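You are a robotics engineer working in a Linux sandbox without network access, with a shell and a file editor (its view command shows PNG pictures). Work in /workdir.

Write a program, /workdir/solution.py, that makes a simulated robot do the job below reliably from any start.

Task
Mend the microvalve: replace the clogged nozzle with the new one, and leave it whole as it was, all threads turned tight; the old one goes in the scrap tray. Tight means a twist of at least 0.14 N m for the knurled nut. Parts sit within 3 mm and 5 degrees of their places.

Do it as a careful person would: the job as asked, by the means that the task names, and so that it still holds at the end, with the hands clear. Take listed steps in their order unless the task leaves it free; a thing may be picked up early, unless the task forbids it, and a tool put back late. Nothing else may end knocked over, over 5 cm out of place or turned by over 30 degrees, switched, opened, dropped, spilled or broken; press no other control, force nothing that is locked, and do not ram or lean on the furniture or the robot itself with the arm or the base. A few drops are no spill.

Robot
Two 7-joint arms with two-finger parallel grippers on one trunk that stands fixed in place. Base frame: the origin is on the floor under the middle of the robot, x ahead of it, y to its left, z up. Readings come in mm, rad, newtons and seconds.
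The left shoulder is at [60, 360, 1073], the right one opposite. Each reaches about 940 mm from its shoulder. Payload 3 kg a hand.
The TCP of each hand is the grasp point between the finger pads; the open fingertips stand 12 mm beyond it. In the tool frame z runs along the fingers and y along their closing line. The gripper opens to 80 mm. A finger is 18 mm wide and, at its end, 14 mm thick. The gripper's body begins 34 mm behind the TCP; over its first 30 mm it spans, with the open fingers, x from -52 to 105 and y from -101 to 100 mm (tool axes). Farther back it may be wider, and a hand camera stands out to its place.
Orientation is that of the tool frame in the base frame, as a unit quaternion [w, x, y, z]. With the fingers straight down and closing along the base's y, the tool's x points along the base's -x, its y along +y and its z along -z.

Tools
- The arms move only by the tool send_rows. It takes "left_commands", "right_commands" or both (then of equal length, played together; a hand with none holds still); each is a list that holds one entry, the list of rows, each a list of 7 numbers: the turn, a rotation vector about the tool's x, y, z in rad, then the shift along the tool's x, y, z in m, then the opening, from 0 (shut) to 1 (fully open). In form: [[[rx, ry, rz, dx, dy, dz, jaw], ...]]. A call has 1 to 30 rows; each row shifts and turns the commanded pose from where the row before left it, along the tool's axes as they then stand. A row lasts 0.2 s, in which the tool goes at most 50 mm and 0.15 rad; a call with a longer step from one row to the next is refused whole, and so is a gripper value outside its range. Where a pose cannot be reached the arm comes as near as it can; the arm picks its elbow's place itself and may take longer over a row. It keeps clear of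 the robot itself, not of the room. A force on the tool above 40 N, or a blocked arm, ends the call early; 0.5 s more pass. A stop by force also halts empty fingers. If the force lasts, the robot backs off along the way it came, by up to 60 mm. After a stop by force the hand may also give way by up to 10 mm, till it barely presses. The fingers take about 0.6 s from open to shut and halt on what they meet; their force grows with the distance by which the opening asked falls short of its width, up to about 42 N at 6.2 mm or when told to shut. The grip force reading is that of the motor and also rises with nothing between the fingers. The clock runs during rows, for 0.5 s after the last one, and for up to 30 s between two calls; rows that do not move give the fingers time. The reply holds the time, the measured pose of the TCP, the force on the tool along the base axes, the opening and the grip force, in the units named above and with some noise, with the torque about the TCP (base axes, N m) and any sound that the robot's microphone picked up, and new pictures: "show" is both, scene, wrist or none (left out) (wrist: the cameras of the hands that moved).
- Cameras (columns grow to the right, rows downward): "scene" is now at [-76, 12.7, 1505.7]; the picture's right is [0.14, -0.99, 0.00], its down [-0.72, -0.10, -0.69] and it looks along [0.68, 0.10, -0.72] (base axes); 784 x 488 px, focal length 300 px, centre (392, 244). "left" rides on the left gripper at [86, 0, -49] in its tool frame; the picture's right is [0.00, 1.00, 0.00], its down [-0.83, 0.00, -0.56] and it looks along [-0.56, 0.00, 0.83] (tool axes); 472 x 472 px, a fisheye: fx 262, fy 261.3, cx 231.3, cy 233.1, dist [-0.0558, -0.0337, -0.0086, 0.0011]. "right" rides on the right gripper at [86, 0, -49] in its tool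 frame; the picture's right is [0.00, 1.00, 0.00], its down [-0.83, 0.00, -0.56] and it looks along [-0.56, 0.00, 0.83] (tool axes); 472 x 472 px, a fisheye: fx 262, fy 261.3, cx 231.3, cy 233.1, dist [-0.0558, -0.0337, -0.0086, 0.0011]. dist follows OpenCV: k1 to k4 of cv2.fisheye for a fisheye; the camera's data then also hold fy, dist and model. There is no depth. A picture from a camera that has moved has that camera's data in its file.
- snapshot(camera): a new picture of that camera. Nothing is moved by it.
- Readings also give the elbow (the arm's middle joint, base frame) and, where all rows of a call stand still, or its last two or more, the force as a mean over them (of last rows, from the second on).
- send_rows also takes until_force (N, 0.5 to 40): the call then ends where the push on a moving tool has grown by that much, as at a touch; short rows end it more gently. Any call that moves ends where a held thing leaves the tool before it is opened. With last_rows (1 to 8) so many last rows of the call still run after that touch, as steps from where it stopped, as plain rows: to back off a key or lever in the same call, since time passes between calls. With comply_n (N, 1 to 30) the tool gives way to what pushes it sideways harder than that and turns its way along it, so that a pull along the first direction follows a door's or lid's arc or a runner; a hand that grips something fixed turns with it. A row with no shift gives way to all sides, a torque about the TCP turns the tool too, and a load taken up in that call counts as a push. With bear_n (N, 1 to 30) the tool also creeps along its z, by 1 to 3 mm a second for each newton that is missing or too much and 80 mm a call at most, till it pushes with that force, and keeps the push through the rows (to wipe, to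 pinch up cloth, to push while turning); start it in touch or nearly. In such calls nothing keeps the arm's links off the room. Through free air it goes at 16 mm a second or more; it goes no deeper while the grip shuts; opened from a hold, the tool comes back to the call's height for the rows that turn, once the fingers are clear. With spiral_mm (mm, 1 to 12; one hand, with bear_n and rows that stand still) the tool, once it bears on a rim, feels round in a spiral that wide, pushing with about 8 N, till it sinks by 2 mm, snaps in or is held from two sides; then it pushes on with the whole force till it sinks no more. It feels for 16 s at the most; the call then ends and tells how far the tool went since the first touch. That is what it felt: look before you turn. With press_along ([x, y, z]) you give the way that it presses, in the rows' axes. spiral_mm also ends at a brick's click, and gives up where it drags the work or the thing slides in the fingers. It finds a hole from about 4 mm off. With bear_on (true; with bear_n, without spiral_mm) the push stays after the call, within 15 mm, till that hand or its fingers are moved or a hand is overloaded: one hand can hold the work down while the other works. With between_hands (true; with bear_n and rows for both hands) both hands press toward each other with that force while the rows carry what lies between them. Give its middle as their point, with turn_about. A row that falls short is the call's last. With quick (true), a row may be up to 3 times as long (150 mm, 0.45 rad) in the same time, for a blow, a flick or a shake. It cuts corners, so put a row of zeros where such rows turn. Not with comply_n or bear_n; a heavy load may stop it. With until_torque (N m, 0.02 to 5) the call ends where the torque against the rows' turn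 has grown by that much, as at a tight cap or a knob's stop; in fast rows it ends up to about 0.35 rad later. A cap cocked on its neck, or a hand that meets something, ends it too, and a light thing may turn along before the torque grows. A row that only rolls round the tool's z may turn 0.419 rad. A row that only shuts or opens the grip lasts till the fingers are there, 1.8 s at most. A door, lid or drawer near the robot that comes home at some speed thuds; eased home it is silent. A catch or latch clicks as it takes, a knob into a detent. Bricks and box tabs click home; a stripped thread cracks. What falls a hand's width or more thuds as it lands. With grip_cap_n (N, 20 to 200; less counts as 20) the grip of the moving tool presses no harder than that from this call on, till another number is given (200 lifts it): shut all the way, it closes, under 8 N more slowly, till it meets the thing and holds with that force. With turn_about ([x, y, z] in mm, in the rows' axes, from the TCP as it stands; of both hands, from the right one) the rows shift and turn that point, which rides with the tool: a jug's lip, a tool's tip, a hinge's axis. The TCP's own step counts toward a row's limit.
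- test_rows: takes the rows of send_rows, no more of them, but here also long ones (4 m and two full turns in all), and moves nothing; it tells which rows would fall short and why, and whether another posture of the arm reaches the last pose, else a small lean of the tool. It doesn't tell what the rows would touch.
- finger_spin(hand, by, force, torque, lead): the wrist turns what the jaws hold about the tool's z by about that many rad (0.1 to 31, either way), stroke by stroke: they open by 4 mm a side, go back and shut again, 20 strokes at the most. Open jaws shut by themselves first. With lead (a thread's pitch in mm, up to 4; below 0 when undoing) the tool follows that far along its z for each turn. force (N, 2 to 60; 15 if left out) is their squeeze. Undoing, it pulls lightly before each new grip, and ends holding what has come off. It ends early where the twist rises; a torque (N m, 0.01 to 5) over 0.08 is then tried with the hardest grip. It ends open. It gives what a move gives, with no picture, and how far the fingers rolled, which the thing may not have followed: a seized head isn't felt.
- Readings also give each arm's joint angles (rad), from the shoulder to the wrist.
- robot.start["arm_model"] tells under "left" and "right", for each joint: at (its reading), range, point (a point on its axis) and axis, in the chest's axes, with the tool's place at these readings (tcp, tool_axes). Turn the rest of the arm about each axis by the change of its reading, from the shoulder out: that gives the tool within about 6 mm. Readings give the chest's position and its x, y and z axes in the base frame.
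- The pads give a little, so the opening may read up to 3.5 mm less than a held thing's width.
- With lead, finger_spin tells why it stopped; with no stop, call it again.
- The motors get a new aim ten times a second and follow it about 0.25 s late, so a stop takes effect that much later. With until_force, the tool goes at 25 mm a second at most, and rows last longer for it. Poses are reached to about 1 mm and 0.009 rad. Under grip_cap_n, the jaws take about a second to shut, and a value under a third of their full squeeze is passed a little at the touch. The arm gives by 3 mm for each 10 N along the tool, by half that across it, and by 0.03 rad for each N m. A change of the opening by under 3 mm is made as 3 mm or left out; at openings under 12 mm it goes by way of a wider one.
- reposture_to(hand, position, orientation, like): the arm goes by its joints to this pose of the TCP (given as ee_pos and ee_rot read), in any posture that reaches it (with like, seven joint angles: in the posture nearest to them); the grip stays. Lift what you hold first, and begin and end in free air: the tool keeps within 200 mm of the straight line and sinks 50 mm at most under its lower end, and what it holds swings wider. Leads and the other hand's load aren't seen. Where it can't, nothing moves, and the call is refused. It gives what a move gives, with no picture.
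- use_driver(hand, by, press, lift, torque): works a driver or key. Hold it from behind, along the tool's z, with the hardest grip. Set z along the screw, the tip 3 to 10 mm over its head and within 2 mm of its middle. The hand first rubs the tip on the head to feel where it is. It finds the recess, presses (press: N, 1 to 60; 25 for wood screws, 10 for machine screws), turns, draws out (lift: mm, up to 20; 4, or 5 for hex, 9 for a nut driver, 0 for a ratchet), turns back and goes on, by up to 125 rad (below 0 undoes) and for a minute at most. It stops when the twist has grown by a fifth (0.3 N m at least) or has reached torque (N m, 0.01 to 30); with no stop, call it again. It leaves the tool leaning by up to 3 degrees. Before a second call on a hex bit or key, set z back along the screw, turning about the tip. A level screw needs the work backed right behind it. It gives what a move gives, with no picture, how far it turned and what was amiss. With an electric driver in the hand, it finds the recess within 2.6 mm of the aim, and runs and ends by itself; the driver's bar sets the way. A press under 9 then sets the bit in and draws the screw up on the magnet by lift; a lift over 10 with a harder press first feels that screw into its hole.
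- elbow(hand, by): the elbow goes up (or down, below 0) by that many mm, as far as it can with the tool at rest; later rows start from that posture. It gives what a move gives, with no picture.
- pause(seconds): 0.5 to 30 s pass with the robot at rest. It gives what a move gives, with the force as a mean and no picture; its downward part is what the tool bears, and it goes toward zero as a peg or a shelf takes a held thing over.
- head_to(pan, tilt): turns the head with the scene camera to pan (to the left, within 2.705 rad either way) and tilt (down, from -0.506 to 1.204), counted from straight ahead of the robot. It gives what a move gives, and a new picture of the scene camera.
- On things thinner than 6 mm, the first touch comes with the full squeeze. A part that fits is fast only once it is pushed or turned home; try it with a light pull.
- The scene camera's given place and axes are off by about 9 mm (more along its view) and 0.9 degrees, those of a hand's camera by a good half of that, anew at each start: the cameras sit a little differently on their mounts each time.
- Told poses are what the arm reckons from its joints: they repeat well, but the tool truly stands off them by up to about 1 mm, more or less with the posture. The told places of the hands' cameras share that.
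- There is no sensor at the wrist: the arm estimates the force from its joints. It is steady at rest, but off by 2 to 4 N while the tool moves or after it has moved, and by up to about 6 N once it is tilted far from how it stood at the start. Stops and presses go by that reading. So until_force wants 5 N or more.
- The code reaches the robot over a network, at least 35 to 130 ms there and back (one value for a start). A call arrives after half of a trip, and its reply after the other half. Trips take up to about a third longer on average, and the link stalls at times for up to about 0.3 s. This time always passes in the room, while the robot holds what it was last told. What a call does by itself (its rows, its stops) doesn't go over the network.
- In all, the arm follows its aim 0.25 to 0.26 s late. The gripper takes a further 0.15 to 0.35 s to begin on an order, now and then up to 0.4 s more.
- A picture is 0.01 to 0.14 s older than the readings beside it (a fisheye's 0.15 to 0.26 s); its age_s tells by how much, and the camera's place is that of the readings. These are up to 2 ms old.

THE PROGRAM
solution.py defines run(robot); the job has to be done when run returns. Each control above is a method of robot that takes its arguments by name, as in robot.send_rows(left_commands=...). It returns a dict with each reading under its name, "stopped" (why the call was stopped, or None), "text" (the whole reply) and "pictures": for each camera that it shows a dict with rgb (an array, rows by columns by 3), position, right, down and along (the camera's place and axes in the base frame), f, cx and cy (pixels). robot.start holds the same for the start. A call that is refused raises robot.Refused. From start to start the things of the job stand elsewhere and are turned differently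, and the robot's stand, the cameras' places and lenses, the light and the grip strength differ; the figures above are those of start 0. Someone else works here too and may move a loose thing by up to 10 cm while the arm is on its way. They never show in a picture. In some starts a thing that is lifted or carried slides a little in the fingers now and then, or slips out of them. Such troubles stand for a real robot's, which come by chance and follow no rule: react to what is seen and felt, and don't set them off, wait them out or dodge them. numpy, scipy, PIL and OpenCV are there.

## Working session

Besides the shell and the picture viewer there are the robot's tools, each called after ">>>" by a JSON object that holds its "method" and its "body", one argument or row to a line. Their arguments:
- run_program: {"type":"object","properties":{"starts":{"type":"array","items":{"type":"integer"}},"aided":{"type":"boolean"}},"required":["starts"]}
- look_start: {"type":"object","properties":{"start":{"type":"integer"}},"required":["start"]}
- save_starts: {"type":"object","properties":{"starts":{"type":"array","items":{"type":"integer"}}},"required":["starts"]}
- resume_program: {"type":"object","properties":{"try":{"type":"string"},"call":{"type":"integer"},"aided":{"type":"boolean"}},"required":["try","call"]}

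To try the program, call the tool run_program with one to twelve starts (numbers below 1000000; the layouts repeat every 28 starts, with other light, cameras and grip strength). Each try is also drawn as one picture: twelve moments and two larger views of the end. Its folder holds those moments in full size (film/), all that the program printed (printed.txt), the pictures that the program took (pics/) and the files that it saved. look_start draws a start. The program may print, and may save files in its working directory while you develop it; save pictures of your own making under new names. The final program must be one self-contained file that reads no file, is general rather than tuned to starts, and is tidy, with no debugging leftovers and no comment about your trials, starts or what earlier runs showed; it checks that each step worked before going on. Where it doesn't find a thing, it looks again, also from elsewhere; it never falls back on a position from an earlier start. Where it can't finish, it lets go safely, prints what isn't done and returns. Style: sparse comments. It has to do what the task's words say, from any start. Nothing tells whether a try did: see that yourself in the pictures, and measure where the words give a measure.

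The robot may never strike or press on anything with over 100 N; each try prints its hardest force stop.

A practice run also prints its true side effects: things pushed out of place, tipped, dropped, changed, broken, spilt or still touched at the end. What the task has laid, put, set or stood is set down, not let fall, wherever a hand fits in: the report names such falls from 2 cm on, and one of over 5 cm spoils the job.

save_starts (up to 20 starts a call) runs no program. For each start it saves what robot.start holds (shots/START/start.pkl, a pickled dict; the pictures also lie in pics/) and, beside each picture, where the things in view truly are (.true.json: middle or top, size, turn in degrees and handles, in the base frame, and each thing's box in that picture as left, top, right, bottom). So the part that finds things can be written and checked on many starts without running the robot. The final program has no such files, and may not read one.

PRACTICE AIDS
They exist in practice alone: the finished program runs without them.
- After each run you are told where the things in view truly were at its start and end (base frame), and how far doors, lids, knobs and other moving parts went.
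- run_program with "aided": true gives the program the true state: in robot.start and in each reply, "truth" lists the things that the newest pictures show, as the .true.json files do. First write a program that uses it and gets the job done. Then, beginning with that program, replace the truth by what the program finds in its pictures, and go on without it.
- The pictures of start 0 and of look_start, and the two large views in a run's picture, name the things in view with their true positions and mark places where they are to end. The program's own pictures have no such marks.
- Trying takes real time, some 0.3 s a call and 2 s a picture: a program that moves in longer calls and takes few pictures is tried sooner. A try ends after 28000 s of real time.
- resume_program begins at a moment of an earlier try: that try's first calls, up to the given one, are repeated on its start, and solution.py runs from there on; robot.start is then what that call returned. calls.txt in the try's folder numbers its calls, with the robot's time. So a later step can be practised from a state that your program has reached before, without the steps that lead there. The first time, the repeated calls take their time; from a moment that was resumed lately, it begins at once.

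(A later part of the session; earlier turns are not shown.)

```bash
cd /workdir; cat src/60_finding.py
```

```text
SEARCH_PLACES = [(0, -100, 10), (190, -10, 10), (-190, -60, 10), (0, 100, 10), (210, -150, 10), (-200, 90, 10)]
LIKELY = 0.28  # the least match that is acted on when nothing better is found


class Finder(Cell):
    """Finding the valve and the loose things."""

    def hood_guesses(self, view, mask):
        guesses = []
        for blob in view.blobs(mask, least=40):
            point = view.on_level(blob.mean(0), USUAL_BENCH_HEIGHT + self.hood.seat[2, 3])
            area = len(blob) * (np.linalg.norm(point - view.eye) / view.lens['f']) ** 2
            if 1200 < area < 12000 and np.linalg.norm(point[:2]) < 1000:
                guesses.append(point)
        return sorted(guesses, key=lambda p: np.linalg.norm(p[:2]))

    def overhead_pair(self, arm, point):
        """Two pictures from above everything, a sideways step apart."""
        heading = bearing(point * [1, 1, 0])
        R, views = hand_axes(heading, 5), []
        for side in (arm.sign, -arm.sign):
            T = pose([*(point + turn(Z * heading) @ [-90, 70 * side, 0])[:2], USUAL_BENCH_HEIGHT + OVERHEAD + 20], R)
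            while arm.stretch(T) > STRETCH - 15:
                T = shifted(T, 10 * unit((arm.shoulder - T[:3, 3]) * [1, 1, 0]))
            if not (self.travel(arm, T) if self.bench is not None else arm.go(T)):
                raise Trouble('the arm was stopped on its way')
            views.append(arm.view())
        return views

    def mask(self, part, view):
        """The pixels of the part's colour, but for those on other things like it."""
        mask = part.shape.colour(view)
        if part in (self.old, self.new):
            other = self.old.boxes + self.tray.boxes if part is self.new else self.new.boxes
            pixels = np.argwhere(mask)
            depth = (BRASS_FITTING.at(self.bench) + other).hit(view.eye, view.rays(pixels[:, ::-1]), 3.0)
            mask[tuple(pixels[np.isfinite(depth)].T)] = False
        return mask

    def patch_at(self, part, view, point):
        """The largest patch of the part's colour about the point's place in the picture."""
        mask, sight = part.shape.colour(view), point - view.eye
        pixels = np.argwhere(mask)
        rays = view.rays(pixels[:, ::-1])
        mask[tuple(pixels[np.linalg.norm(np.cross(rays, sight), axis=1) > 1.6 * part.shape.radius].T)] = False
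        pixel, span = view.project(point), part.shape.radius * view.lens['f'] / np.linalg.norm(sight)
        blobs = [b for b in view.blobs(mask, least=25) if np.linalg.norm(b - pixel, axis=1).min() < 0.5 * span]
        return max(blobs, key=len, default=None)

    def rim(self, shape, view, blob, screens=NOTHING, depth=np.inf, about=None):
        """The outline points that are not hidden and lie near the shape at the pose given."""
        pixels = view.outline(blob, shape.tint)
        rays = view.rays(pixels)
        keep = (screens.hit(view.eye, rays, 2.0) >= depth) & np.isinf(view.fingers.hit(view.eye, rays, 1.5))
        if about is not None and keep.any():
            keep &= np.abs(off_silhouette(shape.pieces, about, view.T, view.own_rays(pixels))) < 0.35 * shape.radius + 3
        return view, pixels[keep]

    def hood_rims(self, views, point):
        blobs = [(view, self.patch_at(self.hood, view, point)) for view in views]
        rims = [self.rim(HOOD, view, blob) for view, blob in blobs if blob is not None]
        return [rim for rim in rims if len(rim[1]) > 30]

    def place_valve(self, hood):
        yaw = bearing(hood[:3, 0])
        if turn(Z * yaw)[:2, 1] @ hood[:2, 3] < 0:
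            yaw += 180
        self.bench = pose(hood[:3, 3], turn(Z * yaw)) @ inv(self.hood.seat)
        for part in self.parts:
            if part.fitted:
                part.T = self.bench @ part.seat

    def fit_hood(self, views):
        """The pose of the fitted hood in two overhead pictures, or None."""
        fits, freedom = [(None, 0.57)], sliding(30, 40) + [[0, 0, 20, 0, 0, 0]]
        for guess in self.hood_guesses(views[0], HOOD.colour(views[0]))[:4]:
            rims = self.hood_rims(views, guess)
            if len(rims) == 2:
                point, _ = crossing(*(a for v, pixels in rims for a in (v.eye, v.rays(pixels.mean(0)))))
                fits += [fit_pose(HOOD.pieces, pose(point, turn(Z * a)), rims, freedom) for a in range(0, 180, 45)]
        return max(fits, key=lambda f: f[1])[0]

    def find_valve(self):
        """Returns two overhead pictures of it."""
        for arm in self.arms:
            self.withdraw(arm)
        pan, tilt = self.robot.start['head pan, tilt']
        for aside in (0, 0.5, -0.5):
            view = View(self.robot.head_to(pan=pan + aside, tilt=tilt)['pictures']['scene'])
            for point in self.hood_guesses(view, (view.yellow < -0.19) & (view.red < -0.14))[:3]:
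                arm = self.active = self.nearer_arm(point + [0, -55, 0])
                views = self.overhead_pair(arm, point)
                hood = self.fit_hood(views)
                if hood is not None:
                    self.place_valve(hood)
                    return views
                self.withdraw(arm)
        raise Trouble('the valve was not found')

    def nearer_arm(self, point):
        return min(self.arms, key=lambda arm: np.linalg.norm(point - arm.shoulder))

    def adjust_mount(self, arm, rims, height_known):
        """Fits the camera's seat on the hand and the hood's pose to several views."""
        rays = [(view.told, view.own_rays(pixels)) for view, pixels in rims]
        spread = np.array([4, 4, 8, 0.5, 0.5, 0.5, 20, 20, 0.01 if height_known else 10, 0.01, 0.01, 10])

        def misses(x):
            mount, hood = nudged(np.eye(4), x[:6]), nudged(self.hood.T, x[6:])
            return [off_silhouette(HOOD.pieces, hood, told @ mount, own) * 150 / np.linalg.norm((hood - told)[:3, 3])
                    for told, own in rays]

        x = np.zeros(12)
        for scale in (3.0, 0.4):
            x = least_squares(lambda x: np.concatenate([x / spread] + [0.4 * softened(m / scale) for m in misses(x)]),
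                              x, method='lm', xtol=1e-5, ftol=1e-5).x
        if np.median(np.abs(np.concatenate(misses(x)))) > 0.6:
            return False
        arm.mount, self.hood.T = nudged(np.eye(4), x[:6]), nudged(self.hood.T, x[6:])
        return True

    def touch_top(self, arm, point, heading):
        """The height of what lies under the shut fingers near the point."""
        touch = pose(point + Z * FINGERTIP, hand_axes(heading))
        self.travel(arm, shifted(touch, Z * 25))
        if arm.opening > 0:
            arm.jaws(0.0)
        arm.go(shifted(touch, Z * 10))
        felt = arm.feel(shifted(touch, -Z * 10), step=1.5)
        height = arm.T[2, 3] - FINGERTIP - 0.5
        arm.go(shifted(touch, Z * 25))
        return height if felt else None

    def calibrate(self, arm, views=()):
        """Looks at the hood from several sides; returns its outlines once they give the camera's seat."""
        close = []
        for count in range(1, 8):
            close += filter(None, [self.look(arm, self.hood.middle, (150, 190, 240), close[-3:], self.hood)])
            rims = self.hood_rims([*views, *close], self.hood.middle)
            if count >= 4 and len(rims) >= 4 and self.adjust_mount(arm, rims, self.main.calibrated):
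                return rims
        return None

    def measure_valve(self, arm, views):
        """The valve's exact place, from pictures of the hood and a touch on it."""
        rims = self.calibrate(arm, views) or self.calibrate(arm)
        if not rims:
            raise Trouble('the hand camera could not be calibrated')
        self.place_valve(self.hood.T)
        top = self.touch_top(arm, apply(self.hood.T, Z * HOOD.top), self.work_heading(arm)[0])
        arm.jaws(FULL_OPENING)
        if top is None:
            raise Trouble('the hood is not where it was seen')
        self.hood.T[2, 3] = top - HOOD.top
        self.adjust_mount(arm, rims, True)
        self.place_valve(self.hood.T)
        arm.calibrated = True

    def work_heading(self, arm):
        """The heading along the valve that leaves the arm most leeway at the nuts, and that leeway."""
        options = []
        for heading in bearing(self.bench[:3, 0]) + np.array([0, 180]):
            poses = np.array([pose(apply(self.bench, nut.seat[:3, 3] + Z * 10), hand_axes(heading + a))
                              for nut in self.nuts for a in (-55, 0, 55)])
            options.append((arm.leeway(poses).min(), -abs(arm.roll(poses[1])), heading))
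        leeway, _, heading = max(options)
        return heading, leeway

    def measure_leaflet(self, views):
        points = apply(inv(self.bench), printed_points(*views))
        points = points[(points[:, 1] > 60) & (np.abs(points[:, :2]).max(1) < 500)
                        & (points[:, 2] > 15) & (points[:, 2] < OVERHEAD)]
        terms, best = np.column_stack([np.ones(len(points)), points[:, 0], points[:, 2]]), np.zeros(0, bool)
        for trio in np.random.default_rng(0).integers(0, max(1, len(points)), (300 * (len(points) > 9), 3)):
            plane = np.linalg.lstsq(terms[trio], points[trio, 1], rcond=None)[0]
            near = np.abs(terms @ plane - points[:, 1]) < 4
            if near.sum() > best.sum() and 0 < plane[2] < 1.2:
                best = near
        if best.sum() < 10:
            return False
        foot, askew, slope = np.linalg.lstsq(terms[best], points[best, 1], rcond=None)[0]
        along, normal = unit(np.array([1, askew, 0])), unit(np.array([-askew, 1, -slope]))
        face = pose((0, foot, 0), np.column_stack([along, normal, np.cross(along, normal)]))
        extent = apply(inv(face), points[best])[:, 0]
        self.leaflet = Boxes.spanning((extent.min() - 70, extent.max() + 70, 0, 60, 0, 320)).at(self.bench @ face)
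        return True

    def use(self, arm):
        """Makes way for the arm, and calibrates its camera the first time."""
        for _ in range(3):
            if self.active is not arm or arm.twist > 75:
                self.withdraw(self.active)
                self.active = arm
            if arm.calibrated:
                return arm
            arm.calibrated = True
            if (self.hood.lost or not self.calibrate(arm)) and not self.hood.fitted:
                self.locate(self.hood)
                arm.calibrated = False
        raise Trouble('the hand camera could not be calibrated')

    def sightings(self, part, view):
        """Places where the picture shows something like the part, each with its pixels."""
        shape, found = part.shape, []
        for blob in view.blobs(self.mask(part, view)):
            point = view.on_level(blob.mean(0), self.level + 0.8 * shape.top)
            distance = np.linalg.norm(point - view.eye)
            if (self.on_bench(point) and view.inside(blob.mean(0))
                    and shape.area[0] < len(blob) * (distance / view.lens['f']) ** 2 < shape.area[1]
                    and self.leaflet.hit(view.eye, unit(point - view.eye)[None])[0] > distance - 10):
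                found.append((point, blob))
        return found

    def nearest_sighting(self, part, view, near, within):
        """The sighting whose line of sight passes nearest to that place."""
        found = [(np.linalg.norm(np.cross(unit(point - view.eye), near - view.eye)), point, blob)
                 for point, blob in self.sightings(part, view)]
        distance, point, blob = min(found, key=lambda f: f[0], default=(np.inf, None, None))
        return (point, blob) if distance < within else None

    def shows(self, part, view, points):
        """Which of the points are in the picture and not behind other known things."""
        sight = points - view.eye
        shown = view.inside(view.project(points))
        depth = (self.uprights(part) + view.fingers).hit(view.eye, unit(sight[shown]), 2.0)
        shown[shown] = depth > np.linalg.norm(sight[shown], axis=1) + 4
        return shown

    def nut_at(self, views, near, step):
        """The match and the pose of a nut resting about there, with any side up."""
        floors = {round(self.floor_under(point), 1) for point in near + ring(7, 0, 4)}
        turns = [np.eye(3), turn(X * 180)] + [turn(Z * a) @ turn(Y * tilt) for tilt in (50, 90)
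                                              for a in np.arange(0, 360, 20 * step)]
        guesses = [pose([*near[:2], floor + NUT.below(R)], R) for floor in floors for R in turns]
        return fit_nut(views, guesses, square(10, step))

    def nut_sightings(self, nut, view):
        """The likeliest places of a nut: where edges of all directions crowd on the bench, and fit one."""
        us, vs = (np.arange(low, high, 2.0) for low, high in BENCH_AREA)
        grid = apply(self.bench, lattice(us, vs, [11]))
        pixels = view.project(grid)
        shown = self.shows(nut, view, grid) & (np.linalg.norm(grid - view.eye, axis=1) < 380)
        a, b, strength = (cv2.GaussianBlur((view.sample(cv2.GaussianBlur(image, (0, 0), 1), pixels) * shown)
                                           .reshape(len(us), -1), (0, 0), 3) for image in view.edges)
        rough = strength - np.hypot(a, b)
        peaks = np.flatnonzero((rough == cv2.dilate(rough, np.ones((9, 9)))) & (rough > 0.3))
        screws, found = SUPPORTS.at(self.bench).corners(), []
        for i in peaks[np.argsort(-rough.flat[peaks])][:12]:
            match, T = self.nut_at([view], grid[i], 1.25)
            likeness = match * rough.flat[i] - 0.1 * (np.linalg.norm(screws - T[:3, 3], axis=1).min() < 20)
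            found.append((likeness, T[:3, 3]))
        return [point for likeness, point in sorted(found, key=lambda f: -f[0]) if likeness > 0.09]

    def part_rim(self, part, view, point, blob, about=None):
        return self.rim(part.shape, view, blob, self.uprights(part), np.linalg.norm(point - view.eye) + 5, about)

    def fit_resting(self, part, rims, point):
        """The best pose on the floor there, with any side up, or else a free one."""
        shape = part.shape
        floor = self.level if part is self.tray else self.floor_under(point)
        fits = []
        for up in (Z, Y, X)[:len(shape.rests)]:
            for yaw in range(0, 360 if len(shape.pieces) > 1 else 180, 45):
                R = turn(Z * yaw) @ swing(up, Z)
                guess = pose([*point[:2], floor + shape.below(R)], R)
                fits.append(fit_pose(shape.pieces, guess, rims, sliding(20, 40)))
            fits.sort(key=lambda f: -f[1])
            if fits[0][1] > 0.8:
                return fits[0]
        T, match = fits[0]
        if len(rims) > 1 and part is not self.tray:
            freedom = np.diag([10, 10, 10, 40, 40, 40])
            free, better = max((fit_pose(shape.pieces, pose(point, start[:3, :3]), rims, freedom)
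                                for start, _ in fits[:8]), key=lambda f: f[1])
            differs = angle_between(free[2, :3], T[2, :3]) > 8 or abs(free[2, 3] - T[2, 3]) > 2.5
            if better > match + 0.08 and differs and (len(shape.pieces) > 1 or self.propped(part, free)):
                return free, better
        return T, match

    def propped(self, part, T):
        """Whether something is there for the part to lean on at that pose."""
        floors = [self.floor_under(corner) for corner in apply(T, part.shape.corners)]
        return np.ptp(floors) > 2 or part.shape.boxes.clearance(T, self.uprights(part))[0] < 4

    def measure_nut(self, nut, views, near):
        views = [view for view in views if self.shows(nut, view, near[None] + Z * 5)[0]]
        if len(views) < 3:
            return 0, None
        T = self.nut_at(views, near, 0.8)[1]
        guesses = [T, T @ pose(Z * 4, turn(X * 180))] if abs(T[2, 2]) < 0.1 else [T]
        fits = [fit_nut(views, [nudged(guess, [0, 0, 0, 0, 0, a]) for a in range(-12, 13, 4)], square(2, 0.25))
                for guess in guesses]
        match, T = max(((match + 0.15 * (0.7 - bore_shade(views, T)), T) for match, T in fits), key=lambda f: f[0])
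        return (match, T) if self.uprights(nut).distance(T[:3, 3])[0] > 4 else (0, None)

    def measure(self, part, views, near):
        """The match and the pose of a loose part about that place, from views of it."""
        shape = part.shape
        if shape is NUT:
            return self.measure_nut(part, views, near)
        sightings = [self.nearest_sighting(part, view, near, shape.radius + 50) for view in views]
        seen = [(view, *sighting) for view, sighting in zip(views, sightings) if sighting][-2:]
        if len(seen) < min(2, len(views)):
            return 0, None
        point = seen[0][1]
        if len(seen) > 1:
            point, miss = crossing(*(a for view, _, blob in seen for a in (view.eye, view.rays(blob.mean(0)))))
            if miss > 0.4 * shape.radius + 2 or not -5 < point[2] - self.level < 125:
                return 0, None
        rims = [rim for rim in (self.part_rim(part, view, point, blob) for view, _, blob in seen) if len(rim[1]) > 10]
        if not rims:
            return 0, None
        T, match = self.fit_resting(part, rims, point)
        if len(shape.pieces) == 1:
            last = np.eye(4) if part.T is None else part.T
            alike = [T @ np.diag([a, b, a * b, 1]) for a in (1, -1) for b in (1, -1)]
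            T = max(alike, key=lambda S: 9 * S[2, 2] + np.sum(S[:3, :3] * last[:3, :3]))
        return match, T

    def confirm(self, part, view):
        """Refines the part's pose from one picture. False if it isn't about where it was."""
        shape, middle = part.shape, part.middle
        if shape is NUT:
            match, T = fit_nut([view], [part.T], square(5, 0.25))
            found = match > (0.25 if part.T[2, 2] > 0.9 else 0.17)
        else:
            blob = self.patch_at(part, view, middle)
            rim = () if blob is None else self.part_rim(part, view, middle, blob, part.T)
            if not rim or len(rim[1]) < 12:
                return False
            T, match = fit_pose(shape.pieces, part.T, [rim], sliding(4, 10))
            found = match > 0.5
        if found and np.linalg.norm(T[:3, 3] - middle) < 5:
            part.T = T
            return True
        return False

    def darkest(self, end):
        """How dark the hood's face toward that end of its z gets; NaN if it cannot be seen."""
        face = apply(self.hood.T, lattice(range(-38, 39, 2), range(-12, 13, 2), [end * HOOD.top]))
        arm = self.use(self.arm_for(self.hood.middle))
        view = self.look(arm, face.mean(0), (170, 220, 290), face=end * self.hood.T[:3, 2])
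        return np.percentile(view.sample(view.level, view.project(face)), 5) if view else np.nan

    def upside_down(self):
        """Whether the hood is open where its top was taken to be: by touch if it stands, else by its dark inside."""
        hood = self.hood
        if hood.T[2, 2] < 0.98:
            return self.darkest(1) < self.darkest(-1)
        top = apply(hood.T, Z * HOOD.top)
        arm, heading = max(itertools.product(self.arms, bearing(hood.T[:3, 0]) + np.array([-90, 90])),
                           key=lambda o: min(o[0].leeway(pose(top, hand_axes(o[1]))), 10) + (o[0] is self.main))
        return self.touch_top(self.use(arm), top, heading) is None

    def looks(self, part, point, count, earlier=(), ranges=None):
        """Up to so many pictures of that place, from different sides."""
        views = list(earlier)
        ranges = ranges or ((130, 170, 220, 290) if part.shape.radius < 30 else (200, 240, 290))
        for _ in range(count):
            view = self.look(self.use(self.arm_for(point)), point, ranges, views[-2:], part)
            if view is None:
                return
            views.append(view)
            yield view

    def inspect(self, part, near, views):
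        """Looks at that place from more sides; the best match and pose of the part there."""
        best = 0, None
        for count, view in enumerate(self.looks(part, near, 4, views)):
            views = [*views, view]
            if len(views) > 1:
                best = max(best, self.measure(part, views, near), key=lambda f: f[0])
            if best[0] > part.shape.certain or (count > 1 and best[0] < 0.8 * LIKELY):
                break
        return best

    def note_tray(self, views):
        for point, _ in self.sightings(self.tray, views[0]) + self.sightings(self.tray, views[-1]):
            match, T = self.measure(self.tray, views, point)
            if match > 0.35:
                self.tray.T = T
                return

    def still_there(self, part):
        return any(self.confirm(part, view) for view in self.looks(part, part.middle, 2))

    def search_views(self, part):
        """Pictures of where the part was last, then of all the bench; and whether each is a close one."""
        places = apply(self.bench, SEARCH_PLACES)
        if part.T is not None:
            places = sorted(places, key=lambda p: np.linalg.norm(p - part.middle))
            for view in self.looks(part, part.middle, 2):
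                yield view, True
        for other in (self.hood, self.plate):  # they may have been shifted, and hide it
            if not (other.fitted or other.lost or self.held(other) or self.still_there(other)):
                self.locate(other)
        for point in places:
            for view in self.looks(part, point, 2, ranges=(240, 300)):
                if part is not self.tray and not self.confirm(self.tray, view):
                    self.note_tray([view])
                yield view, False

    def locate(self, part):
        """Finds a loose part and measures how it lies."""
        tried, best, part.lost = [], (0, None), True
        for view, close in self.search_views(part):
            spots = self.nut_sightings(part, view) if part.shape is NUT else [p for p, _ in self.sightings(part, view)]
            for spot in [s for s in spots[:3] if sum(np.linalg.norm(s - t) < 18 for t in tried) < 2][:2]:
                tried.append(spot)
                near = close and np.linalg.norm(spot - view.eye) < 170 + 2 * part.shape.radius
                best = max(best, self.inspect(part, spot, [view] * bool(near)), key=lambda f: f[0])
                if best[0] > part.shape.certain:
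                    break
            if best[0] > part.shape.certain:
                break
        if best[0] < LIKELY:
            raise Trouble(f'the {part.name} was not found')
        last, part.T, part.lost = part.T, best[1], False
        part.tumbled |= part.T[2, 2] < 0.98
        if part is self.hood and part.tumbled and self.upside_down():
            flips = [part.T @ pose(R=turn(axis * 180)) for axis in (X, Y)]
            part.T = max(flips, key=lambda T: np.sum(T[:3, :3] * last[:3, :3]))

    def arm_for(self, point):
        """The main arm, unless the place is out of its reach."""
        return self.main if self.main.stretch_to(point + Z * 10) < STRETCH + 60 else self.nearer_arm(point)

    def note_new_nozzle(self, views):
        self.new.T = None
        for point, _ in self.sightings(self.new, views[0]):
            if self.nearest_sighting(self.new, views[1], point, 12):
                self.new.T, self.new.lost = pose(point), True

    def merit(self, arm):
        """How well an arm is placed for the job: by its leeway at the nuts, and by what else it reaches."""
        spots = apply(self.bench, PARKING)
        free = (self.room(spots) > 30) & (spots[:, 0] > TRUNK + 70) & (arm.stretch_to(spots + Z * 15) < STRETCH - 30)
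        has_nozzle = self.new.T is not None and arm.stretch_to(self.new.middle) < STRETCH - 10
        return 10 * min(self.work_heading(arm)[1], 25) + free.sum() + 30 * has_nozzle + 8 * (arm is self.active)

    def survey(self):
        views = self.find_valve()
        if not self.measure_leaflet(views):
            self.leaflet = Boxes.spanning((-350, 350, 120, 200, 0, OVERHEAD)).at(self.bench)
        self.note_tray(views)
        self.note_new_nozzle(views)
        self.main = max(self.arms, key=self.merit)
        if self.main is not self.active:
            self.withdraw(self.active)
            self.active = self.main
            views = self.overhead_pair(self.main, self.hood.middle)
        self.measure_valve(self.main, views)
        self.measure_leaflet(views)
        self.note_tray(views)
        if self.tray.T is None:
            self.locate(self.tray)
        self.note_new_nozzle(views)
        if self.new.T is None:
            self.locate(self.new)
```

```bash
cd /workdir; cat src/70_handling.py
```

```text
GRASP_PITCHES, PLACE_PITCHES = np.arange(-50, 31, 5), np.arange(-70, 31, 5)
REGRIP, ODD_GRASP, OTHER_ARM = 80.0, 22.0, 68.0  # planning costs
Grasp = namedtuple('Grasp', 'tool opening grip hold')


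def stances(part, holds):
    """For each hold, the cost of setting the part down at each pitch of the hand; it grows with every regrip."""
    shape, axes = part.shape, np.array([hand_axes(0, pitch) for pitch in PLACE_PITCHES])
    up = axes[:, 2] @ holds[:, :3, :3]
    costs = [REGRIP * regrips + 0.7 * lean + 150 * (lean > tolerance)
             for side, tolerance, regrips in shape.rests for lean in [angle_between(up, side)]]
    height = -(up @ shape.corners.T).min(-1) - holds[:, :3, 3] @ axes[:, 2].T
    drop = np.maximum(0, reach_under(axes) + 0.6 - height)
    return (np.min(costs, 0) + np.abs(PLACE_PITCHES) / 4 + 8 * drop + 200 * (drop > 4)) * (1 + len(part.regrips))


def tools_about(points, heading, floor):
    """Tool poses with that heading all about the points, and their pitches."""
    ahead, centre = turn(Z * heading) @ X, points.mean(0) * [1, 1, 0]
    length = np.abs((points - centre) @ ahead).max() + 6
    tools, pitches = [], []
    for pitch in GRASP_PITCHES:
        axes = hand_axes(heading, pitch)
        lowest = floor + 1 + reach_under(axes)
        for along, z in itertools.product(np.linspace(-length, length, 9),
                                          np.linspace(lowest, max(lowest, points[:, 2].max() + 10), 7)):
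            tools.append(pose(centre + along * ahead + z * Z, axes))
            pitches.append(pitch)
    return np.array(tools), np.array(pitches)


def on_pads(points, holds):
    """How deep each point of a thing held so lies within the pads' outline."""
    x, _, z = np.moveaxis(points @ holds[:, :3, :3].transpose(0, 2, 1) + holds[:, None, :3, 3], -1, 0)
    return np.min([9 - np.abs(x), FINGERTIP - z, z + 10], 0)


def likeness(tools, others, within=0.25):
    """For each tool pose, how many of the others are turned about the same way."""
    return sum(np.abs(tools[:, :3, :3] - other[:3, :3]).max((1, 2)) < within for other in others)


class Handler(Finder):
    """Picking up and setting down loose things."""

    def fitting_grasps(self, part):
        """Grasps of an upright part with which it can go onto the valve."""
        shape = part.shape
        if angle_between(part.T[:3, 2], Z) < 5:
            upright = pose(part.middle, swing(part.T[:3, 2], Z) @ part.T[:3, :3])
            holds = [shape.hold @ pose(R=turn(Z * a)) for a in range(0, 360, min(shape.symmetry, 180))]
            holds = np.array([hold for hold in holds if self.seat_pose(part, hold) is not None]).reshape(-1, 4, 4)
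            width = shape.grips[0].width
            yield shape.grips[0], width, np.zeros(len(holds)), upright @ inv(holds), holds

    def other_grasps(self, part):
        """Grasps of a part as it lies, by grip and heading, with the cost of setting it down after them."""
        shape, R = part.shape, part.T[:3, :3]
        for grip in shape.grips:
            point = apply(part.T, grip.points.mean(0))
            base = bearing(R @ grip.axes[0]) if grip.axes else bearing(R[:, 0 if abs(R[2, 2]) > 0.95 else 2])
            for heading in base + np.arange(0, 360, 15):
                across = turn(Z * heading) @ Y
                axis = R @ grip.axes[0] if grip.axes else unit(across - R[:, 2] * (across @ R[:, 2]))
                axis = axis * np.sign(axis @ across)
                miss = angle_between(axis, across)
                if miss > grip.slack:
                    continue
                settled = pose(point, swing(axis, across)) @ pose(part.middle - point, R)
                tools, pitches = tools_about(apply(settled, grip.points), heading, self.floor_under(point))
                holds = inv(tools) @ settled
                bite = np.sort(on_pads(grip.points, holds))[:, -3]
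                keep = (bite > 2) & (on_pads(grip.avoid, holds).max(1, initial=-9) < -1.5)
                if keep.any():
                    costs = (ODD_GRASP + miss / 2 + np.abs(pitches) / 3 + 3 * np.maximum(0, 6 - bite)
                             + np.linalg.norm(holds[:, :3, 3], axis=1) / 6 + 4 * shape.grips.index(grip))[keep]
                    width = 2 * np.abs((apply(part.T, shape.corners) - point) @ across).max()
                    yield grip, width, costs + stances(part, holds[keep]).min(1), tools[keep], holds[keep]

    def choose_grasp(self, part, favourite, failed=()):
        """The least cost, with its arm and grasp, shunning the tool poses that failed."""
        obstacles, best = self.obstacles(part), (np.inf, None, None)
        for family in (self.fitting_grasps, self.other_grasps):
            for (grip, width, costs, tools, holds), arm, spare in itertools.product(family(part), self.arms, (14, 7)):
                leeway = np.minimum(arm.leeway(tools), arm.leeway(shifted(tools, Z * HOVER)))
                costs = costs + 14 - spare + np.maximum(0, 15 - leeway) + np.abs(arm.roll(tools) + 30) / 40
                costs += OTHER_ARM * (arm is not favourite) + self.crowding(arm, tools)
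                costs += 25 * likeness(tools, failed) + 3 * REGRIP * (leeway < 0)
                keep = np.flatnonzero((leeway > -SLACK) & (costs < best[0]))
                if len(keep) and width + spare <= FULL_OPENING:
                    hand = PALM + fingers(width + spare)
                    gaps = np.array([hand.clearance(shifted(tools[keep], Z * z), obstacles, 7)
                                     for z in (0, 5, 18, HOVER)])
                    clear = (gaps.min(0) > 0.9) & (PALM.clearance(tools[keep], part.boxes, 7) > 5)
                    costs = np.where(clear, costs[keep] + 9 * np.maximum(0, 6 - gaps[1:].min(0)), np.inf)
                    if costs.min() < best[0]:
                        i = keep[costs.argmin()]
                        best = costs.min(), arm, Grasp(tools[i], width + spare, grip, holds[i])
            if best[0] < ODD_GRASP:
                break
        return best

    def grasp_cost(self, part, T, taker):
        """What it would cost to pick the part up from that pose."""
        was, part.T = part.T, T
        cost = self.choose_grasp(part, taker)[0]
        part.T = was
        return min(cost, 8 * REGRIP)

    def seat_pose(self, part, hold):
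        """The tool pose that puts the part, held so, in its place on the valve."""
        arm, shape = self.main, part.shape
        if shape is NUT:
            R = hand_axes(self.work_heading(arm)[0])
            return pose(apply(self.bench, part.seat[:3, 3]) - R @ hold[:3, 3], R)
        seat = self.bench @ part.seat
        tools = np.array([seat @ pose(R=turn(Z * a)) @ inv(hold) for a in range(0, 360, shape.symmetry)])
        room = (PALM + fingers(shape.grips[0].width + 8)).clearance(shifted(tools, Z * 4), VALVE.at(self.bench))
        costs = np.where((arm.leeway(tools) > 0) & (room > 2), np.abs(arm.roll(tools) + 30), np.inf)
        return tools[costs.argmin()] if np.isfinite(costs.min()) else None

    def square_on(self, arm):
        """Whether the jaws are flat on the faces by which the load is fitted."""
        return arm.grip is arm.load.shape.grips[0] and arm.gap < arm.grip.width + 0.7

    def ready(self, arm):
        """Whether the arm holds its load so that it can go onto the valve."""
        shape = arm.load.shape
        return (arm is self.main and self.square_on(arm) and angle_between(arm.hold[:3, 2], -Z) < 4
                and np.linalg.norm((arm.hold - shape.hold)[:3, 3]) < 6
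                and self.seat_pose(arm.load, arm.hold) is not None)

    def above(self, part, tool, spare):
        """The tool pose raised till the fingertips are that far over the part."""
        top = apply(part.T, part.shape.corners)[:, 2].max()
        return shifted(tool, Z * (top + spare + reach_under(tool) - tool[2, 3]))

    def hover(self, part, tool):
        return max(shifted(tool, Z * HOVER), self.above(part, tool, 10), key=lambda T: T[2, 3])

    def take(self, arm, part, grasp):
        """From above the part: goes down and shuts the jaws on it."""
        tool = grasp.tool
        arm.go(self.above(part, tool, 5), exact=True)
        blocked = all(arm.feel(tool, force) and arm.T[2, 3] > tool[2, 3] + 2 for force in (7, 9))
        if blocked or not (arm.go(tool) and arm.grasp(grasp.grip)):
            arm.jaws(grasp.opening)
            arm.go(self.hover(part, tool))
            return False
        arm.load, arm.grip, arm.hold = part, grasp.grip, inv(arm.T) @ tool @ grasp.hold
        arm.hold[1, 3] = grasp.hold[1, 3]
        if part.shape.flats and self.square_on(arm):
            arm.hold = arm.hold @ pose(R=turn(Z * wrap(bearing(arm.hold[1]), part.shape.symmetry)))
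        return True

    def lift(self, arm, height):
        """Raises the load; lets go of it if it sticks."""
        part, start = arm.load, arm.aim
        was = start @ arm.hold
        if arm.play(arm.line(start, shifted(start, Z * height), 8)) or not self.carrying(arm):
            return self.carrying(arm)
        arm.go(start)
        self.let_go(arm)
        part.T = was
        return False

    def carrying(self, arm):
        """Whether the load is still in the jaws, be it by a thinner place; if not, it is taken to lie under them."""
        part = arm.load
        if part and not arm.holds(arm.grip):
            arm.jaws(0.0)
            arm.grip, arm.hold = next(filter(arm.holds, part.shape.grips), None), shifted(arm.hold, Z * 8)
            if arm.grip is None:
                part.T = arm.T @ arm.hold
                part.T[2, 3] = self.level + part.shape.top
                part.lost, part.tumbled, part.fitted, arm.load = True, True, False, None
        return arm.load is not None

    def drags(self, part):
        """Strokes of the shut fingers on a part's top that bring it to open ground: cost, arm, first and last pose."""
        obstacles, uprights, hand = self.obstacles(part), self.uprights(part), PALM + fingers(0)
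        top = part.middle + Z * (100 - part.boxes.hit(part.middle + Z * 100, -Z[None])[0])
        turns = [hand_axes(*angles) for angles in itertools.product(range(0, 360, 15), range(-40, 31, 10))]
        tips = [R @ [-9 * np.sign(R[2, 0].round(3)), 0, FINGERTIP] for R in turns]
        starts = np.array([pose(top - tip, R) for R, tip in zip(turns, tips)])
        starts = starts[np.min([hand.clearance(shifted(starts, Z * z), uprights, 6) for z in (-1, 20, HOVER)], 0) > 2]
        raised = shifted(part.T, Z * max(2, self.floor_under(part.middle) + 1 - part.boxes.corners()[:, 2].min()))
        for way, length in itertools.product(ring(1, 0, 16), (30, 60, 90) if len(starts) else ()):
            goal, steps = part.middle + length * way, np.arange(10, length + 1, 10)[:, None] * way
            track = shifted([raised] * len(steps), steps)
            if not self.on_bench(goal + 30 * way) or part.shape.boxes.clearance(track, obstacles).min() < 0:
                continue
            ends = shifted(starts, way * length)
            gaps = np.min([hand.clearance(tools, uprights, 6) for tools in ((starts + ends) / 2, ends)], 0)
            for arm in self.arms:
                costs = 30 * (1 + starts[:, 2, 2]) + self.crowding(arm, starts)
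                costs -= gaps + min(uprights.distance(goal)[0], 110)
                costs += OTHER_ARM * (arm is not self.main) + max(0, arm.stretch_to(goal) - STRETCH + 30)
                costs[(gaps < 1) | (np.minimum(arm.leeway(starts), arm.leeway(ends)) < 2)] = np.inf
                if np.isfinite(costs.min()):
                    yield costs.min(), arm, starts[costs.argmin()], ends[costs.argmin()]

    def drag_free(self, part):
        """Slides a part from where the jaws don't get round it to where they do."""
        drags = [(cost + self.grasp_cost(part, shifted(part.T, (end - start)[:3, 3]), self.main), arm, start, end)
                 for cost, arm, start, end in sorted(self.drags(part), key=lambda drag: drag[0])[:16]]
        for _, arm, start, end in sorted(drags, key=lambda drag: drag[0]):
            self.use(arm).opening = 0.0
            stops = self.way(arm, self.above(part, start, 10), start, end)
            if stops and arm.go(*stops):
                if arm.feel(shifted(start, -Z * 8)):
                    arm.play(arm.line(arm.aim, shifted(arm.aim, (end - start)[:3, 3]), 5), bear_n=7)
                    part.T = shifted(part.T, (arm.T - start)[:3, 3] * [1, 1, 0])
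                arm.go(shifted(arm.aim, Z * HOVER))
                return

    def pick_up(self, part, favourite=None):
        """Returns the arm that holds the part."""
        failed = []
        for _ in range(9):
            for arm in self.arms:
                if arm.load is part and self.carrying(arm):
                    return self.use(arm)
            if part.lost:
                self.locate(part)
            shunned = [tool for middle, tool in failed if np.linalg.norm(middle - part.middle) < 12]
            _, arm, grasp = self.choose_grasp(part, favourite or self.main, shunned)
            if arm is None or len(shunned) > 4:
                self.drag_free(part)
                part.lost = True
                continue
            part.lost = not arm.calibrated
            self.use(arm).opening = grasp.opening
            if part.lost:
                continue
            planned, stops = part.T, self.way(arm, self.hover(part, grasp.tool), grasp.tool)
            if stops and arm.go(*stops) and self.in_place(part, arm):
                grasp = grasp._replace(tool=part.T @ inv(planned) @ grasp.tool)
                if self.take(arm, part, grasp) and self.lift(arm, 24):
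                    return arm
            if not part.lost:
                failed.append((part.middle, grasp.tool))
            part.lost = bool(stops)
        raise Trouble(f'the {part.name} could not be picked up')

    def in_place(self, part, arm):
        """Checks the part's place from where the hand is, unless it is hidden from there."""
        view = arm.view()
        sight = part.middle + ring(6, 0, 6) - view.eye
        hidden = self.uprights(part).hit(view.eye, unit(sight)) < np.linalg.norm(sight, axis=1) - 5
        return self.confirm(part, view) or hidden.any()

    def check_hold(self, arm):
        """Measures how the load has slid in the jaws, if the picture shows it well."""
        view, part, expected = arm.view(), arm.load, arm.T @ arm.hold
        x, y, z = arm.T[:3, :3].T
        if part.shape is NUT:
            match, found = fit_nut([view], [expected], np.arange(-1, 8, 0.25)[:, None] * z)
            arm.hold = inv(arm.T) @ found if match > 0.25 else arm.hold
            return
        blob = self.patch_at(part, view, expected[:3, 3])
        rim = () if blob is None else self.rim(part.shape, view, blob, about=expected)
        if rim and len(rim[1]) >= 12:
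            freedom = [[*x, 0, 0, 0], [*y * 0.5, 0, 0, 0], [*z * 3, 0, 0, 0], [0, 0, 0, *y * 2]]
            found, match = fit_pose(part.shape.pieces, expected, [rim], freedom)
            if match > 0.5:
                arm.hold = inv(arm.T) @ shifted(found, -y * ((found - expected)[:3, 3] @ y))

    def free_spots(self, arm, taker):
        """Places on the bare bench for the arm's load, with costs; the taker must get there too."""
        shape, spots, from_valve = arm.load.shape, apply(self.bench, PARKING), np.linalg.norm(PARKING, axis=1)
        room = self.room(spots, arm.load) - shape.radius
        costs = 1.5 * np.maximum(0, 40 - room) + from_valve / 10 + np.maximum(0, 120 - from_valve)
        costs += np.maximum(0, -150 - PARKING[:, 1]) / 2 + np.maximum(0, TRUNK + 90 - spots[:, 0])
        for other, apart in ((self.new, 90 + shape.radius * 1.5), (self.hood, 100)):
            if other is not arm.load and other.T is not None and not other.fitted:
                costs += np.maximum(0, apart - np.linalg.norm((spots - other.middle)[:, :2], axis=1))
        for other in {arm, taker}:
            costs += 2 * np.maximum(0, other.stretch_to(spots + Z * 15) - STRETCH + 40)
        keep = np.argsort(np.where(room > 8, costs, np.inf))[:min(120, np.sum(room > 8))]
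        return costs[keep], spots[keep]

    def placings(self, arm, extras, spots):
        """Tool poses that set the load down on one of the spots, cheap ones first but varied, with their costs."""
        shape = arm.load.shape
        stance = stances(arm.load, arm.hold[None])[0]
        costs, tools = [], []
        for i, heading in itertools.product(np.argsort(stance)[:6], bearing(self.bench[:3, 0]) + np.arange(0, 360, 15)):
            R = hand_axes(heading, PLACE_PITCHES[i])
            held = pose(R=R) @ arm.hold
            height = max(reach_under(R) + 0.6, shape.below(held[:3, :3]) - held[2, 3])
            costs.append(stance[i] + extras)
            tools.append(shifted(np.tile(pose([*-held[:2, 3], height], R), (len(spots), 1, 1)), spots))
        costs, tools = np.concatenate(costs), np.concatenate(tools)
        leeway = np.minimum(arm.leeway(tools), arm.leeway(shifted(tools, Z * HOVER)))
        costs += np.maximum(0, 20 - leeway) + np.abs(arm.roll(tools) - arm.roll(arm.aim)) / 12
        costs += 2 * self.crowding(arm, tools) + 60 * likeness(tools, arm.stopped_at + arm.load.regrips[-2:])
        order = np.argsort(np.where(leeway > 2, costs, np.inf))[:min(5000, np.sum(leeway > 2))]
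        hand, tools = PALM + fingers(arm.gap + 15), tools[order]
        costs = costs[order] + 3 * (14 - hand.clearance(shifted(tools, Z * 6), self.uprights(arm.load), 14))
        ranks = np.where(hand.clearance(tools, self.obstacles(arm.load), 4) < 0.3, np.inf, costs)
        for _ in range(min(10, np.isfinite(ranks).sum())):
            i = ranks.argmin()
            if self.way(arm, shifted(tools[i], Z * 25), tools[i]):
                yield costs[i], tools[i]
            ranks += 15 * likeness(tools, [tools[i]], 0.6)
            ranks += 10 * (np.linalg.norm(tools[:, :3, 3] - tools[i, :3, 3], axis=1) < 50)

    def settled(self, part, T):
        """The pose to which the part tips and sinks from T."""
        R = T[:3, :3]
        side = max((rest[0] for rest in part.shape.rests), key=lambda up: up @ R[2])
        R = swing(R @ side, Z) @ R
        return pose([*T[:2, 3], self.floor_under(T[:3, 3]) + part.shape.below(R)], R)

    def let_go(self, arm):
        part = arm.load
        part.T, arm.load = arm.T @ arm.hold, None
        arm.jaws(max(arm.gap, arm.grip.width) + (8 if part.fitted else 14))
        arm.go(self.hover(part, arm.aim))

    def set_down(self, arm, tool):
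        """Lowers the load till it touches and lets go. False if it was lost on the way."""
        part = arm.load
        if self.travel(arm, shifted(tool, Z * 25)):
            for force in (6, 9):
                if not arm.feel(shifted(tool, -Z * 8), force) or arm.T[2, 3] < tool[2, 3] + 3:
                    break
        elif self.carrying(arm):
            arm.stopped_at.append(tool)
            arm.go(shifted(arm.aim, Z * 30))
            return False
        if not self.carrying(arm):
            return False
        regripped = not self.ready(arm)
        part.regrips += [tool] * regripped
        self.let_go(arm)
        part.T = self.settled(part, part.T)
        part.lost = regripped or not self.in_place(part, arm)
        return True

    def put_aside(self, arm, taker=None):
        """Sets the load down where the taker gets a good hold of it next."""
        part, taker, best = arm.load, taker or self.main, (np.inf, None)
        for cost, tool in self.placings(arm, *self.free_spots(arm, taker)):
            further = self.grasp_cost(part, self.settled(part, tool @ arm.hold), taker)
            best = min(best, (cost + further, tool), key=lambda b: b[0])
            if further < ODD_GRASP:
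                break
        if best[1] is None:
            raise Trouble(f'there is no room to set the {part.name} down')
        return self.set_down(arm, best[1])

    def park(self, part):
        """Sets a part down out of the way, or sees that it has fallen where it does no harm."""
        for _ in range(5):
            if part.lost:
                self.locate(part)
                corners = apply(inv(self.bench) @ part.T, part.shape.corners)
                off_valve = corners[:, 2].max() < 60 or np.linalg.norm(corners[:, :2], axis=1).min() > 150
                if off_valve and self.tray.boxes.distance(part.middle)[0] > part.shape.radius:
                    return
            if self.put_aside(self.pick_up(part)) and not part.lost:
                return
        raise Trouble(f'the {part.name} could not be set aside')
```

```bash
cd /workdir; cat src/80_job.py
```

```text
# ---------------------------------------------------------------- the job

SWEEP = 52.0
STROKE_LEAD = THREAD_PITCH * 2 * SWEEP / 360
RUNNING_GRIP, HARDEST_PUSH, TIGHT = 30.0, 34.0, 0.18  # N, N, N m


class Job(Handler):
    def seated_grasp(self, part, heading=None):
        """The fitting grasp of a part that sits on the valve."""
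        shape, grip = part.shape, part.shape.grips[0]
        heading = self.work_heading(self.main)[0] + shape.flats if heading is None else heading
        tool = pose(part.middle + Z * shape.hold[2, 3], hand_axes(heading))
        return Grasp(tool, grip.width + 12, grip, inv(tool) @ part.T)

    def take_off(self, part):
        """Lifts a part off the valve and leaves it in the main hand, unless it slips out."""
        arm = self.use(self.main)
        for _ in range(4):
            seat, grasp = part.T, self.seated_grasp(part)
            arm.opening = grasp.opening
            self.travel(arm, self.hover(part, grasp.tool))
            if self.take(arm, part, grasp) and self.lift(arm, part.shape.entry + 10):
                part.fitted = False
                return
            if part.lost:
                arm.jaws(grasp.opening)
                part.T = seat
                if not self.seated(part):
                    return
        raise Trouble(f'the {part.name} does not come off')

    def seated(self, part):
        """Whether the pictures show the part in its place on the valve."""
        seat = part.T = self.bench @ part.seat
        if not self.confirm(part, self.main.view()):
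            self.locate(part)
        part.fitted = np.linalg.norm(part.middle - seat[:3, 3]) < 3.5 and angle_between(part.T[:3, 2], Z) < 8
        part.T, part.lost = seat if part.fitted else part.T, False
        return part.fitted

    def stroke(self, arm, point, way, cap):
        """Opens, swings back, grips and turns the nut; way 1 undoes it. Ends holding."""
        middle, wide = self.work_heading(arm)[0], NUT.grips[0].width + 7
        start, end = middle - way * SWEEP, middle + way * SWEEP
        now = middle + wrap(bearing(-arm.aim[:3, 0]) - middle)
        headings = np.linspace(now, start, 2 + int(abs(now - start) / 21.5))[1:]
        back = [pose(arm.aim[:3, 3], hand_axes(h)) for h in headings]
        back += [pose(point, hand_axes(start))] * 2
        forth = [pose(point, hand_axes(h)) for h in np.linspace(start, end, 6)]
        forth += [shifted(forth[-1], Z * way * STROKE_LEAD)] * 2
        done = arm.play([arm.aim] + back + forth, [wide] * (1 + len(back)) + [0.0] * len(forth), grip_cap_n=cap)
        return done and arm.holds(NUT.grips[0])

    def spin(self, arm, nut, way, height, count, cap):
        """Strokes from that height over the nut's seat. Returns the height reached, or None if the jaws find no nut."""
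        misses, seat = 0, apply(self.bench, nut.seat[:3, 3])
        while count > 0 and misses < 3:
            if self.stroke(arm, nut.middle + Z * (NUT.hold[2, 3] + height), way, cap):
                across = arm.T[:3, 1] * [1, 1, 0]
                offset = nut.middle - seat + 0.5 * across * (across @ (arm.T - arm.aim)[:3, 3])
                nut.T = pose(seat + np.clip(offset, -2, 2))
                height = float(np.clip(height + way * STROKE_LEAD, 0, THREAD_LENGTH))
                count -= 1
            else:
                misses += 1
        return height if count == 0 else None

    def reach_nut(self, arm, nut, height):
        """Brings the open jaws round a nut at that height on its stud. False if something is in their way."""
        tool = shifted(self.seated_grasp(nut).tool, Z * height)
        arm.opening = NUT.grips[0].width + 10
        self.travel(arm, shifted(tool, Z * 25))
        arm.go(shifted(tool, Z * 15), exact=True)
        if all(arm.feel(tool, force) and arm.T[2, 3] > tool[2, 3] + 3 for force in (7, 9)):
            arm.go(shifted(tool, Z * 25))
            return False
        return True

    def unscrew(self, nut, height=0.0):
        """Leaves the nut in the main hand, unless it slips out and falls off its stud."""
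        arm, grip = self.use(self.main), NUT.grips[0]
        if not self.reach_nut(arm, nut, height):
            raise Trouble('the fingers do not get round a nut')
        count = int((THREAD_LENGTH - height) / STROKE_LEAD) + 2
        for _ in range(10):
            reached, count = self.spin(arm, nut, 1, height, count, HARDEST_GRIP), 2
            if reached is None:
                break
            height, tool, seat = reached, arm.aim, nut.T
            arm.load, arm.grip, arm.hold = nut, grip, NUT.hold
            if not arm.feel(shifted(tool, Z * 5), 7) and arm.T[2, 3] > tool[2, 3] + 3.5 and self.lift(arm, 15):
                nut.fitted = False
                return
            if self.carrying(arm):
                arm.load = None
                arm.go(tool)
                continue
            nut.T = seat
            if not (self.reach_nut(arm, nut, height) and arm.grasp(grip)):
                break
            nut.fitted, nut.lost = True, False
        else:
            raise Trouble('a nut does not come off')
        self.leave_stud(arm, nut)

    def leave_stud(self, arm, nut):
        """Backs away from a stud on which the jaws found no nut."""
        arm.jaws(NUT.grips[0].width + 7)
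        arm.go(shifted(arm.aim, Z * 25))
        nut.T = pose([*nut.middle[:2], self.level + NUT.top])
        nut.fitted, nut.lost = False, True

    def on_stud(self, nut):
        """Feels whether a nut that was lost right over its stud has dropped back onto it."""
        seat = self.bench @ nut.seat
        if np.linalg.norm((nut.T - seat)[:2, 3]) > 25:
            return False
        arm, nut.T = self.use(self.main), seat
        found = self.reach_nut(arm, nut, THREAD_LENGTH) and arm.grasp(NUT.grips[0])
        self.leave_stud(arm, nut)
        if found:
            nut.T, nut.lost = shifted(seat, Z * THREAD_LENGTH), False
        return found

    def locate(self, part):
        if not (part.shape is NUT and self.on_stud(part)):
            super().locate(part)

    def resists(self, arm, nut):
        """Whether the wrist feels the full twist when the hardest grip tries to turn the nut on."""
        headings = self.work_heading(arm)[0] + np.arange(SWEEP, -SWEEP, -5)
        start, *turning = (self.seated_grasp(nut, heading).tool for heading in headings)
        arm.jaws(NUT.grips[0].width + 7)
        if not (arm.go(start) and arm.grasp(NUT.grips[0])):
            return False
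        arm.play(turning, until_torque=TIGHT)
        return 'torque' in (arm.reply['stopped'] or '')

    def screw_on(self, nut):
        """Runs down a nut that rests on its stud, and checks its twist and its height."""
        arm, height = self.main, THREAD_LENGTH
        arm.load, nut.T = None, self.bench @ nut.seat
        for _ in range(3):
            if (self.spin(arm, nut, -1, height, int(height / STROKE_LEAD) + 2, RUNNING_GRIP) is None
                    or self.spin(arm, nut, -1, 0, 4, HARDEST_GRIP) is None):
                self.leave_stud(arm, nut)
                return False
            tight = any(self.resists(arm, nut) for _ in range(3))
            arm.jaws(NUT.grips[0].width + 7)
            arm.go(shifted(arm.aim, Z * 22))
            top = self.touch_top(arm, nut.middle + Z * NUT.top, self.work_heading(arm)[0])
            if top is None:
                raise Trouble('a nut is not felt on its stud')
            height = float(np.clip(top - nut.middle[2] - NUT.top, 0, THREAD_LENGTH))
            if tight and height < 1.2:
                return True
            if not self.reach_nut(arm, nut, height):
                break
        self.unscrew(nut, height)
        return False

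    def fasten(self, nut):
        for _ in range(3):
            self.put_on(nut)
            if self.screw_on(nut):
                return
        raise Trouble('a nut does not run down its stud')

    def insert(self, arm):
        """Lowers the load into its place, feeling round for it if it lands on the rim."""
        shape, tool = arm.load.shape, self.seat_pose(arm.load, arm.hold)
        home = {NUT: THREAD_LENGTH + 2.5, NEW_NOZZLE: 2.5}.get(shape, 5.0)
        arm.go(shifted(tool, Z * (shape.entry + 5)), exact=True)
        for force, search in ((6, False), (9, False), (6, True), (9, False), (6, True)):
            if search:
                arm.play([arm.aim] * 3, bear_n=8, spiral_mm=4)
            arm.feel(pose([*arm.aim[:2, 3], tool[2, 3] - 3], tool[:3, :3]), force)
            if not self.carrying(arm):
                return False
            if arm.T[2, 3] < tool[2, 3] + home:
                return True
        self.lift(arm, shape.entry + 10)
        return False

    def put_on(self, part):
        """Fetches a part and brings it to its place on the valve; ends holding it there."""
        rise = Z * (part.shape.entry + 18)
        for _ in range(14):
            arm = self.pick_up(part)
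            if self.ready(arm) and self.travel(arm, shifted(self.seat_pose(part, arm.hold), rise)):
                self.check_hold(arm)
                if self.carrying(arm) and self.ready(arm) and self.insert(arm):
                    part.fitted = True
                    return
            if self.carrying(arm):
                self.put_aside(arm)
        raise Trouble(f'the {part.name} does not go into its place')

    def lay_in(self, part):
        for _ in range(3):
            self.put_on(part)
            self.let_go(self.main)
            if self.seated(part):
                return
        raise Trouble(f'the {part.name} does not stay in its place')

    def press(self, arm):
        """Pushes straight down from a touch, harder step by step, till something snaps."""
        start, rest = arm.aim, arm.force
        for _ in range(12):
            push = arm.force - rest
            if 'snap' in arm.sounds or np.linalg.norm(arm.force) > HARDEST_PUSH:
                break
            if not arm.play([shifted(arm.aim, [*push[:2] / 10, -2.0 if push[2] < 25 else -1.2])] * 3):
                break
        arm.play(arm.line(arm.aim, pose([*arm.T[:2, 3], start[2, 3] - 1], start[:3, :3]), 5))

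    def snap_on_hood(self):
        arm, hood = self.main, self.hood
        arm.sounds = ''
        self.put_on(hood)
        self.press(arm)
        self.let_go(arm)
        hood.T = self.bench @ hood.seat
        middle = hood.middle + Z * HOOD.top
        for _ in range(3):
            top = self.touch_top(arm, middle, self.work_heading(arm)[0])
            if top is None or top > middle[2] + 5:
                break
            if top < middle[2] + (1.2 if 'snap' in arm.sounds else 0.6):
                return
            arm.sounds = ''
            arm.feel(shifted(arm.aim, -Z * 30))
            self.press(arm)
        raise Trouble('the hood has not snapped home')

    def in_tray(self):
        """Looks whether the clogged nozzle lies in the scrap tray."""
        if self.old.lost:
            self.locate(self.old)
        local = np.abs(apply(inv(self.tray.T), self.old.middle))
        return local[0] < 50 and local[1] < 40 and local[2] < 15

    def scrap(self):
        """Takes the clogged nozzle to the tray, by way of the bench if it has to change hands."""
        favourite = self.main
        for _ in range(10):
            if not self.held(self.old) and self.in_tray():
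                return
            arm = self.pick_up(self.old, favourite)
            spots = lattice((-25, 0, 25), (-15, 0, 15), [-7])
            _, tool = next(self.placings(arm, np.linalg.norm(spots, axis=1) / 4, apply(self.tray.T, spots)), (0, None))
            if tool is None:
                favourite = next(other for other in self.arms if other is not arm)
                self.put_aside(arm, favourite)
            elif self.travel(arm, shifted(tool, Z * 75)):
                if self.confirm(self.tray, arm.view()):
                    self.set_down(arm, tool)
                else:
                    self.locate(self.tray)
            self.carrying(arm)
        raise Trouble('the clogged nozzle is not in the scrap tray')

    def check_scrap(self):
        if not self.still_there(self.old):
            self.old.lost = True
            self.locate(self.tray)
            self.scrap()

    def steps(self):
        yield 'find the things', self.survey
        yield 'take the hood off', lambda: (self.take_off(self.hood), self.park(self.hood))
        for which, nut in zip(('first', 'second'), self.nuts):
            yield f'take the {which} nut off', lambda nut=nut: (self.unscrew(nut), self.park(nut))
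        yield 'take the heater plate off', lambda: (self.take_off(self.plate), self.park(self.plate))
        yield 'scrap the clogged nozzle', lambda: (self.take_off(self.old), self.scrap())
        yield 'seat the new nozzle', lambda: self.lay_in(self.new)
        yield 'put the heater plate back', lambda: self.lay_in(self.plate)
        for which, nut in zip(('second', 'first'), self.nuts[::-1]):
            yield f'screw the {which} nut on tight', lambda nut=nut: self.fasten(nut)
        yield 'snap the hood on', self.snap_on_hood
        yield 'check the scrap tray', self.check_scrap

    def clear_hands(self):
        for arm in self.arms:
            try:
                if self.bench is not None and self.carrying(arm):
                    self.put_aside(arm)
                arm.jaws(max(arm.gap, 40.0))
                self.withdraw(arm)
            except Exception as trouble:
                print(f'The {arm.side} hand is not clear: {trouble}.')


def run(robot):
    job = Job(robot)
    steps = list(job.steps())
    for done, (_, step) in enumerate(steps):
        try:
            step()
        except Exception as trouble:
            print(f'Stopped: {trouble}. Not done:', ', '.join(name for name, _ in steps[done:]))
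            break
    job.clear_hands()
```

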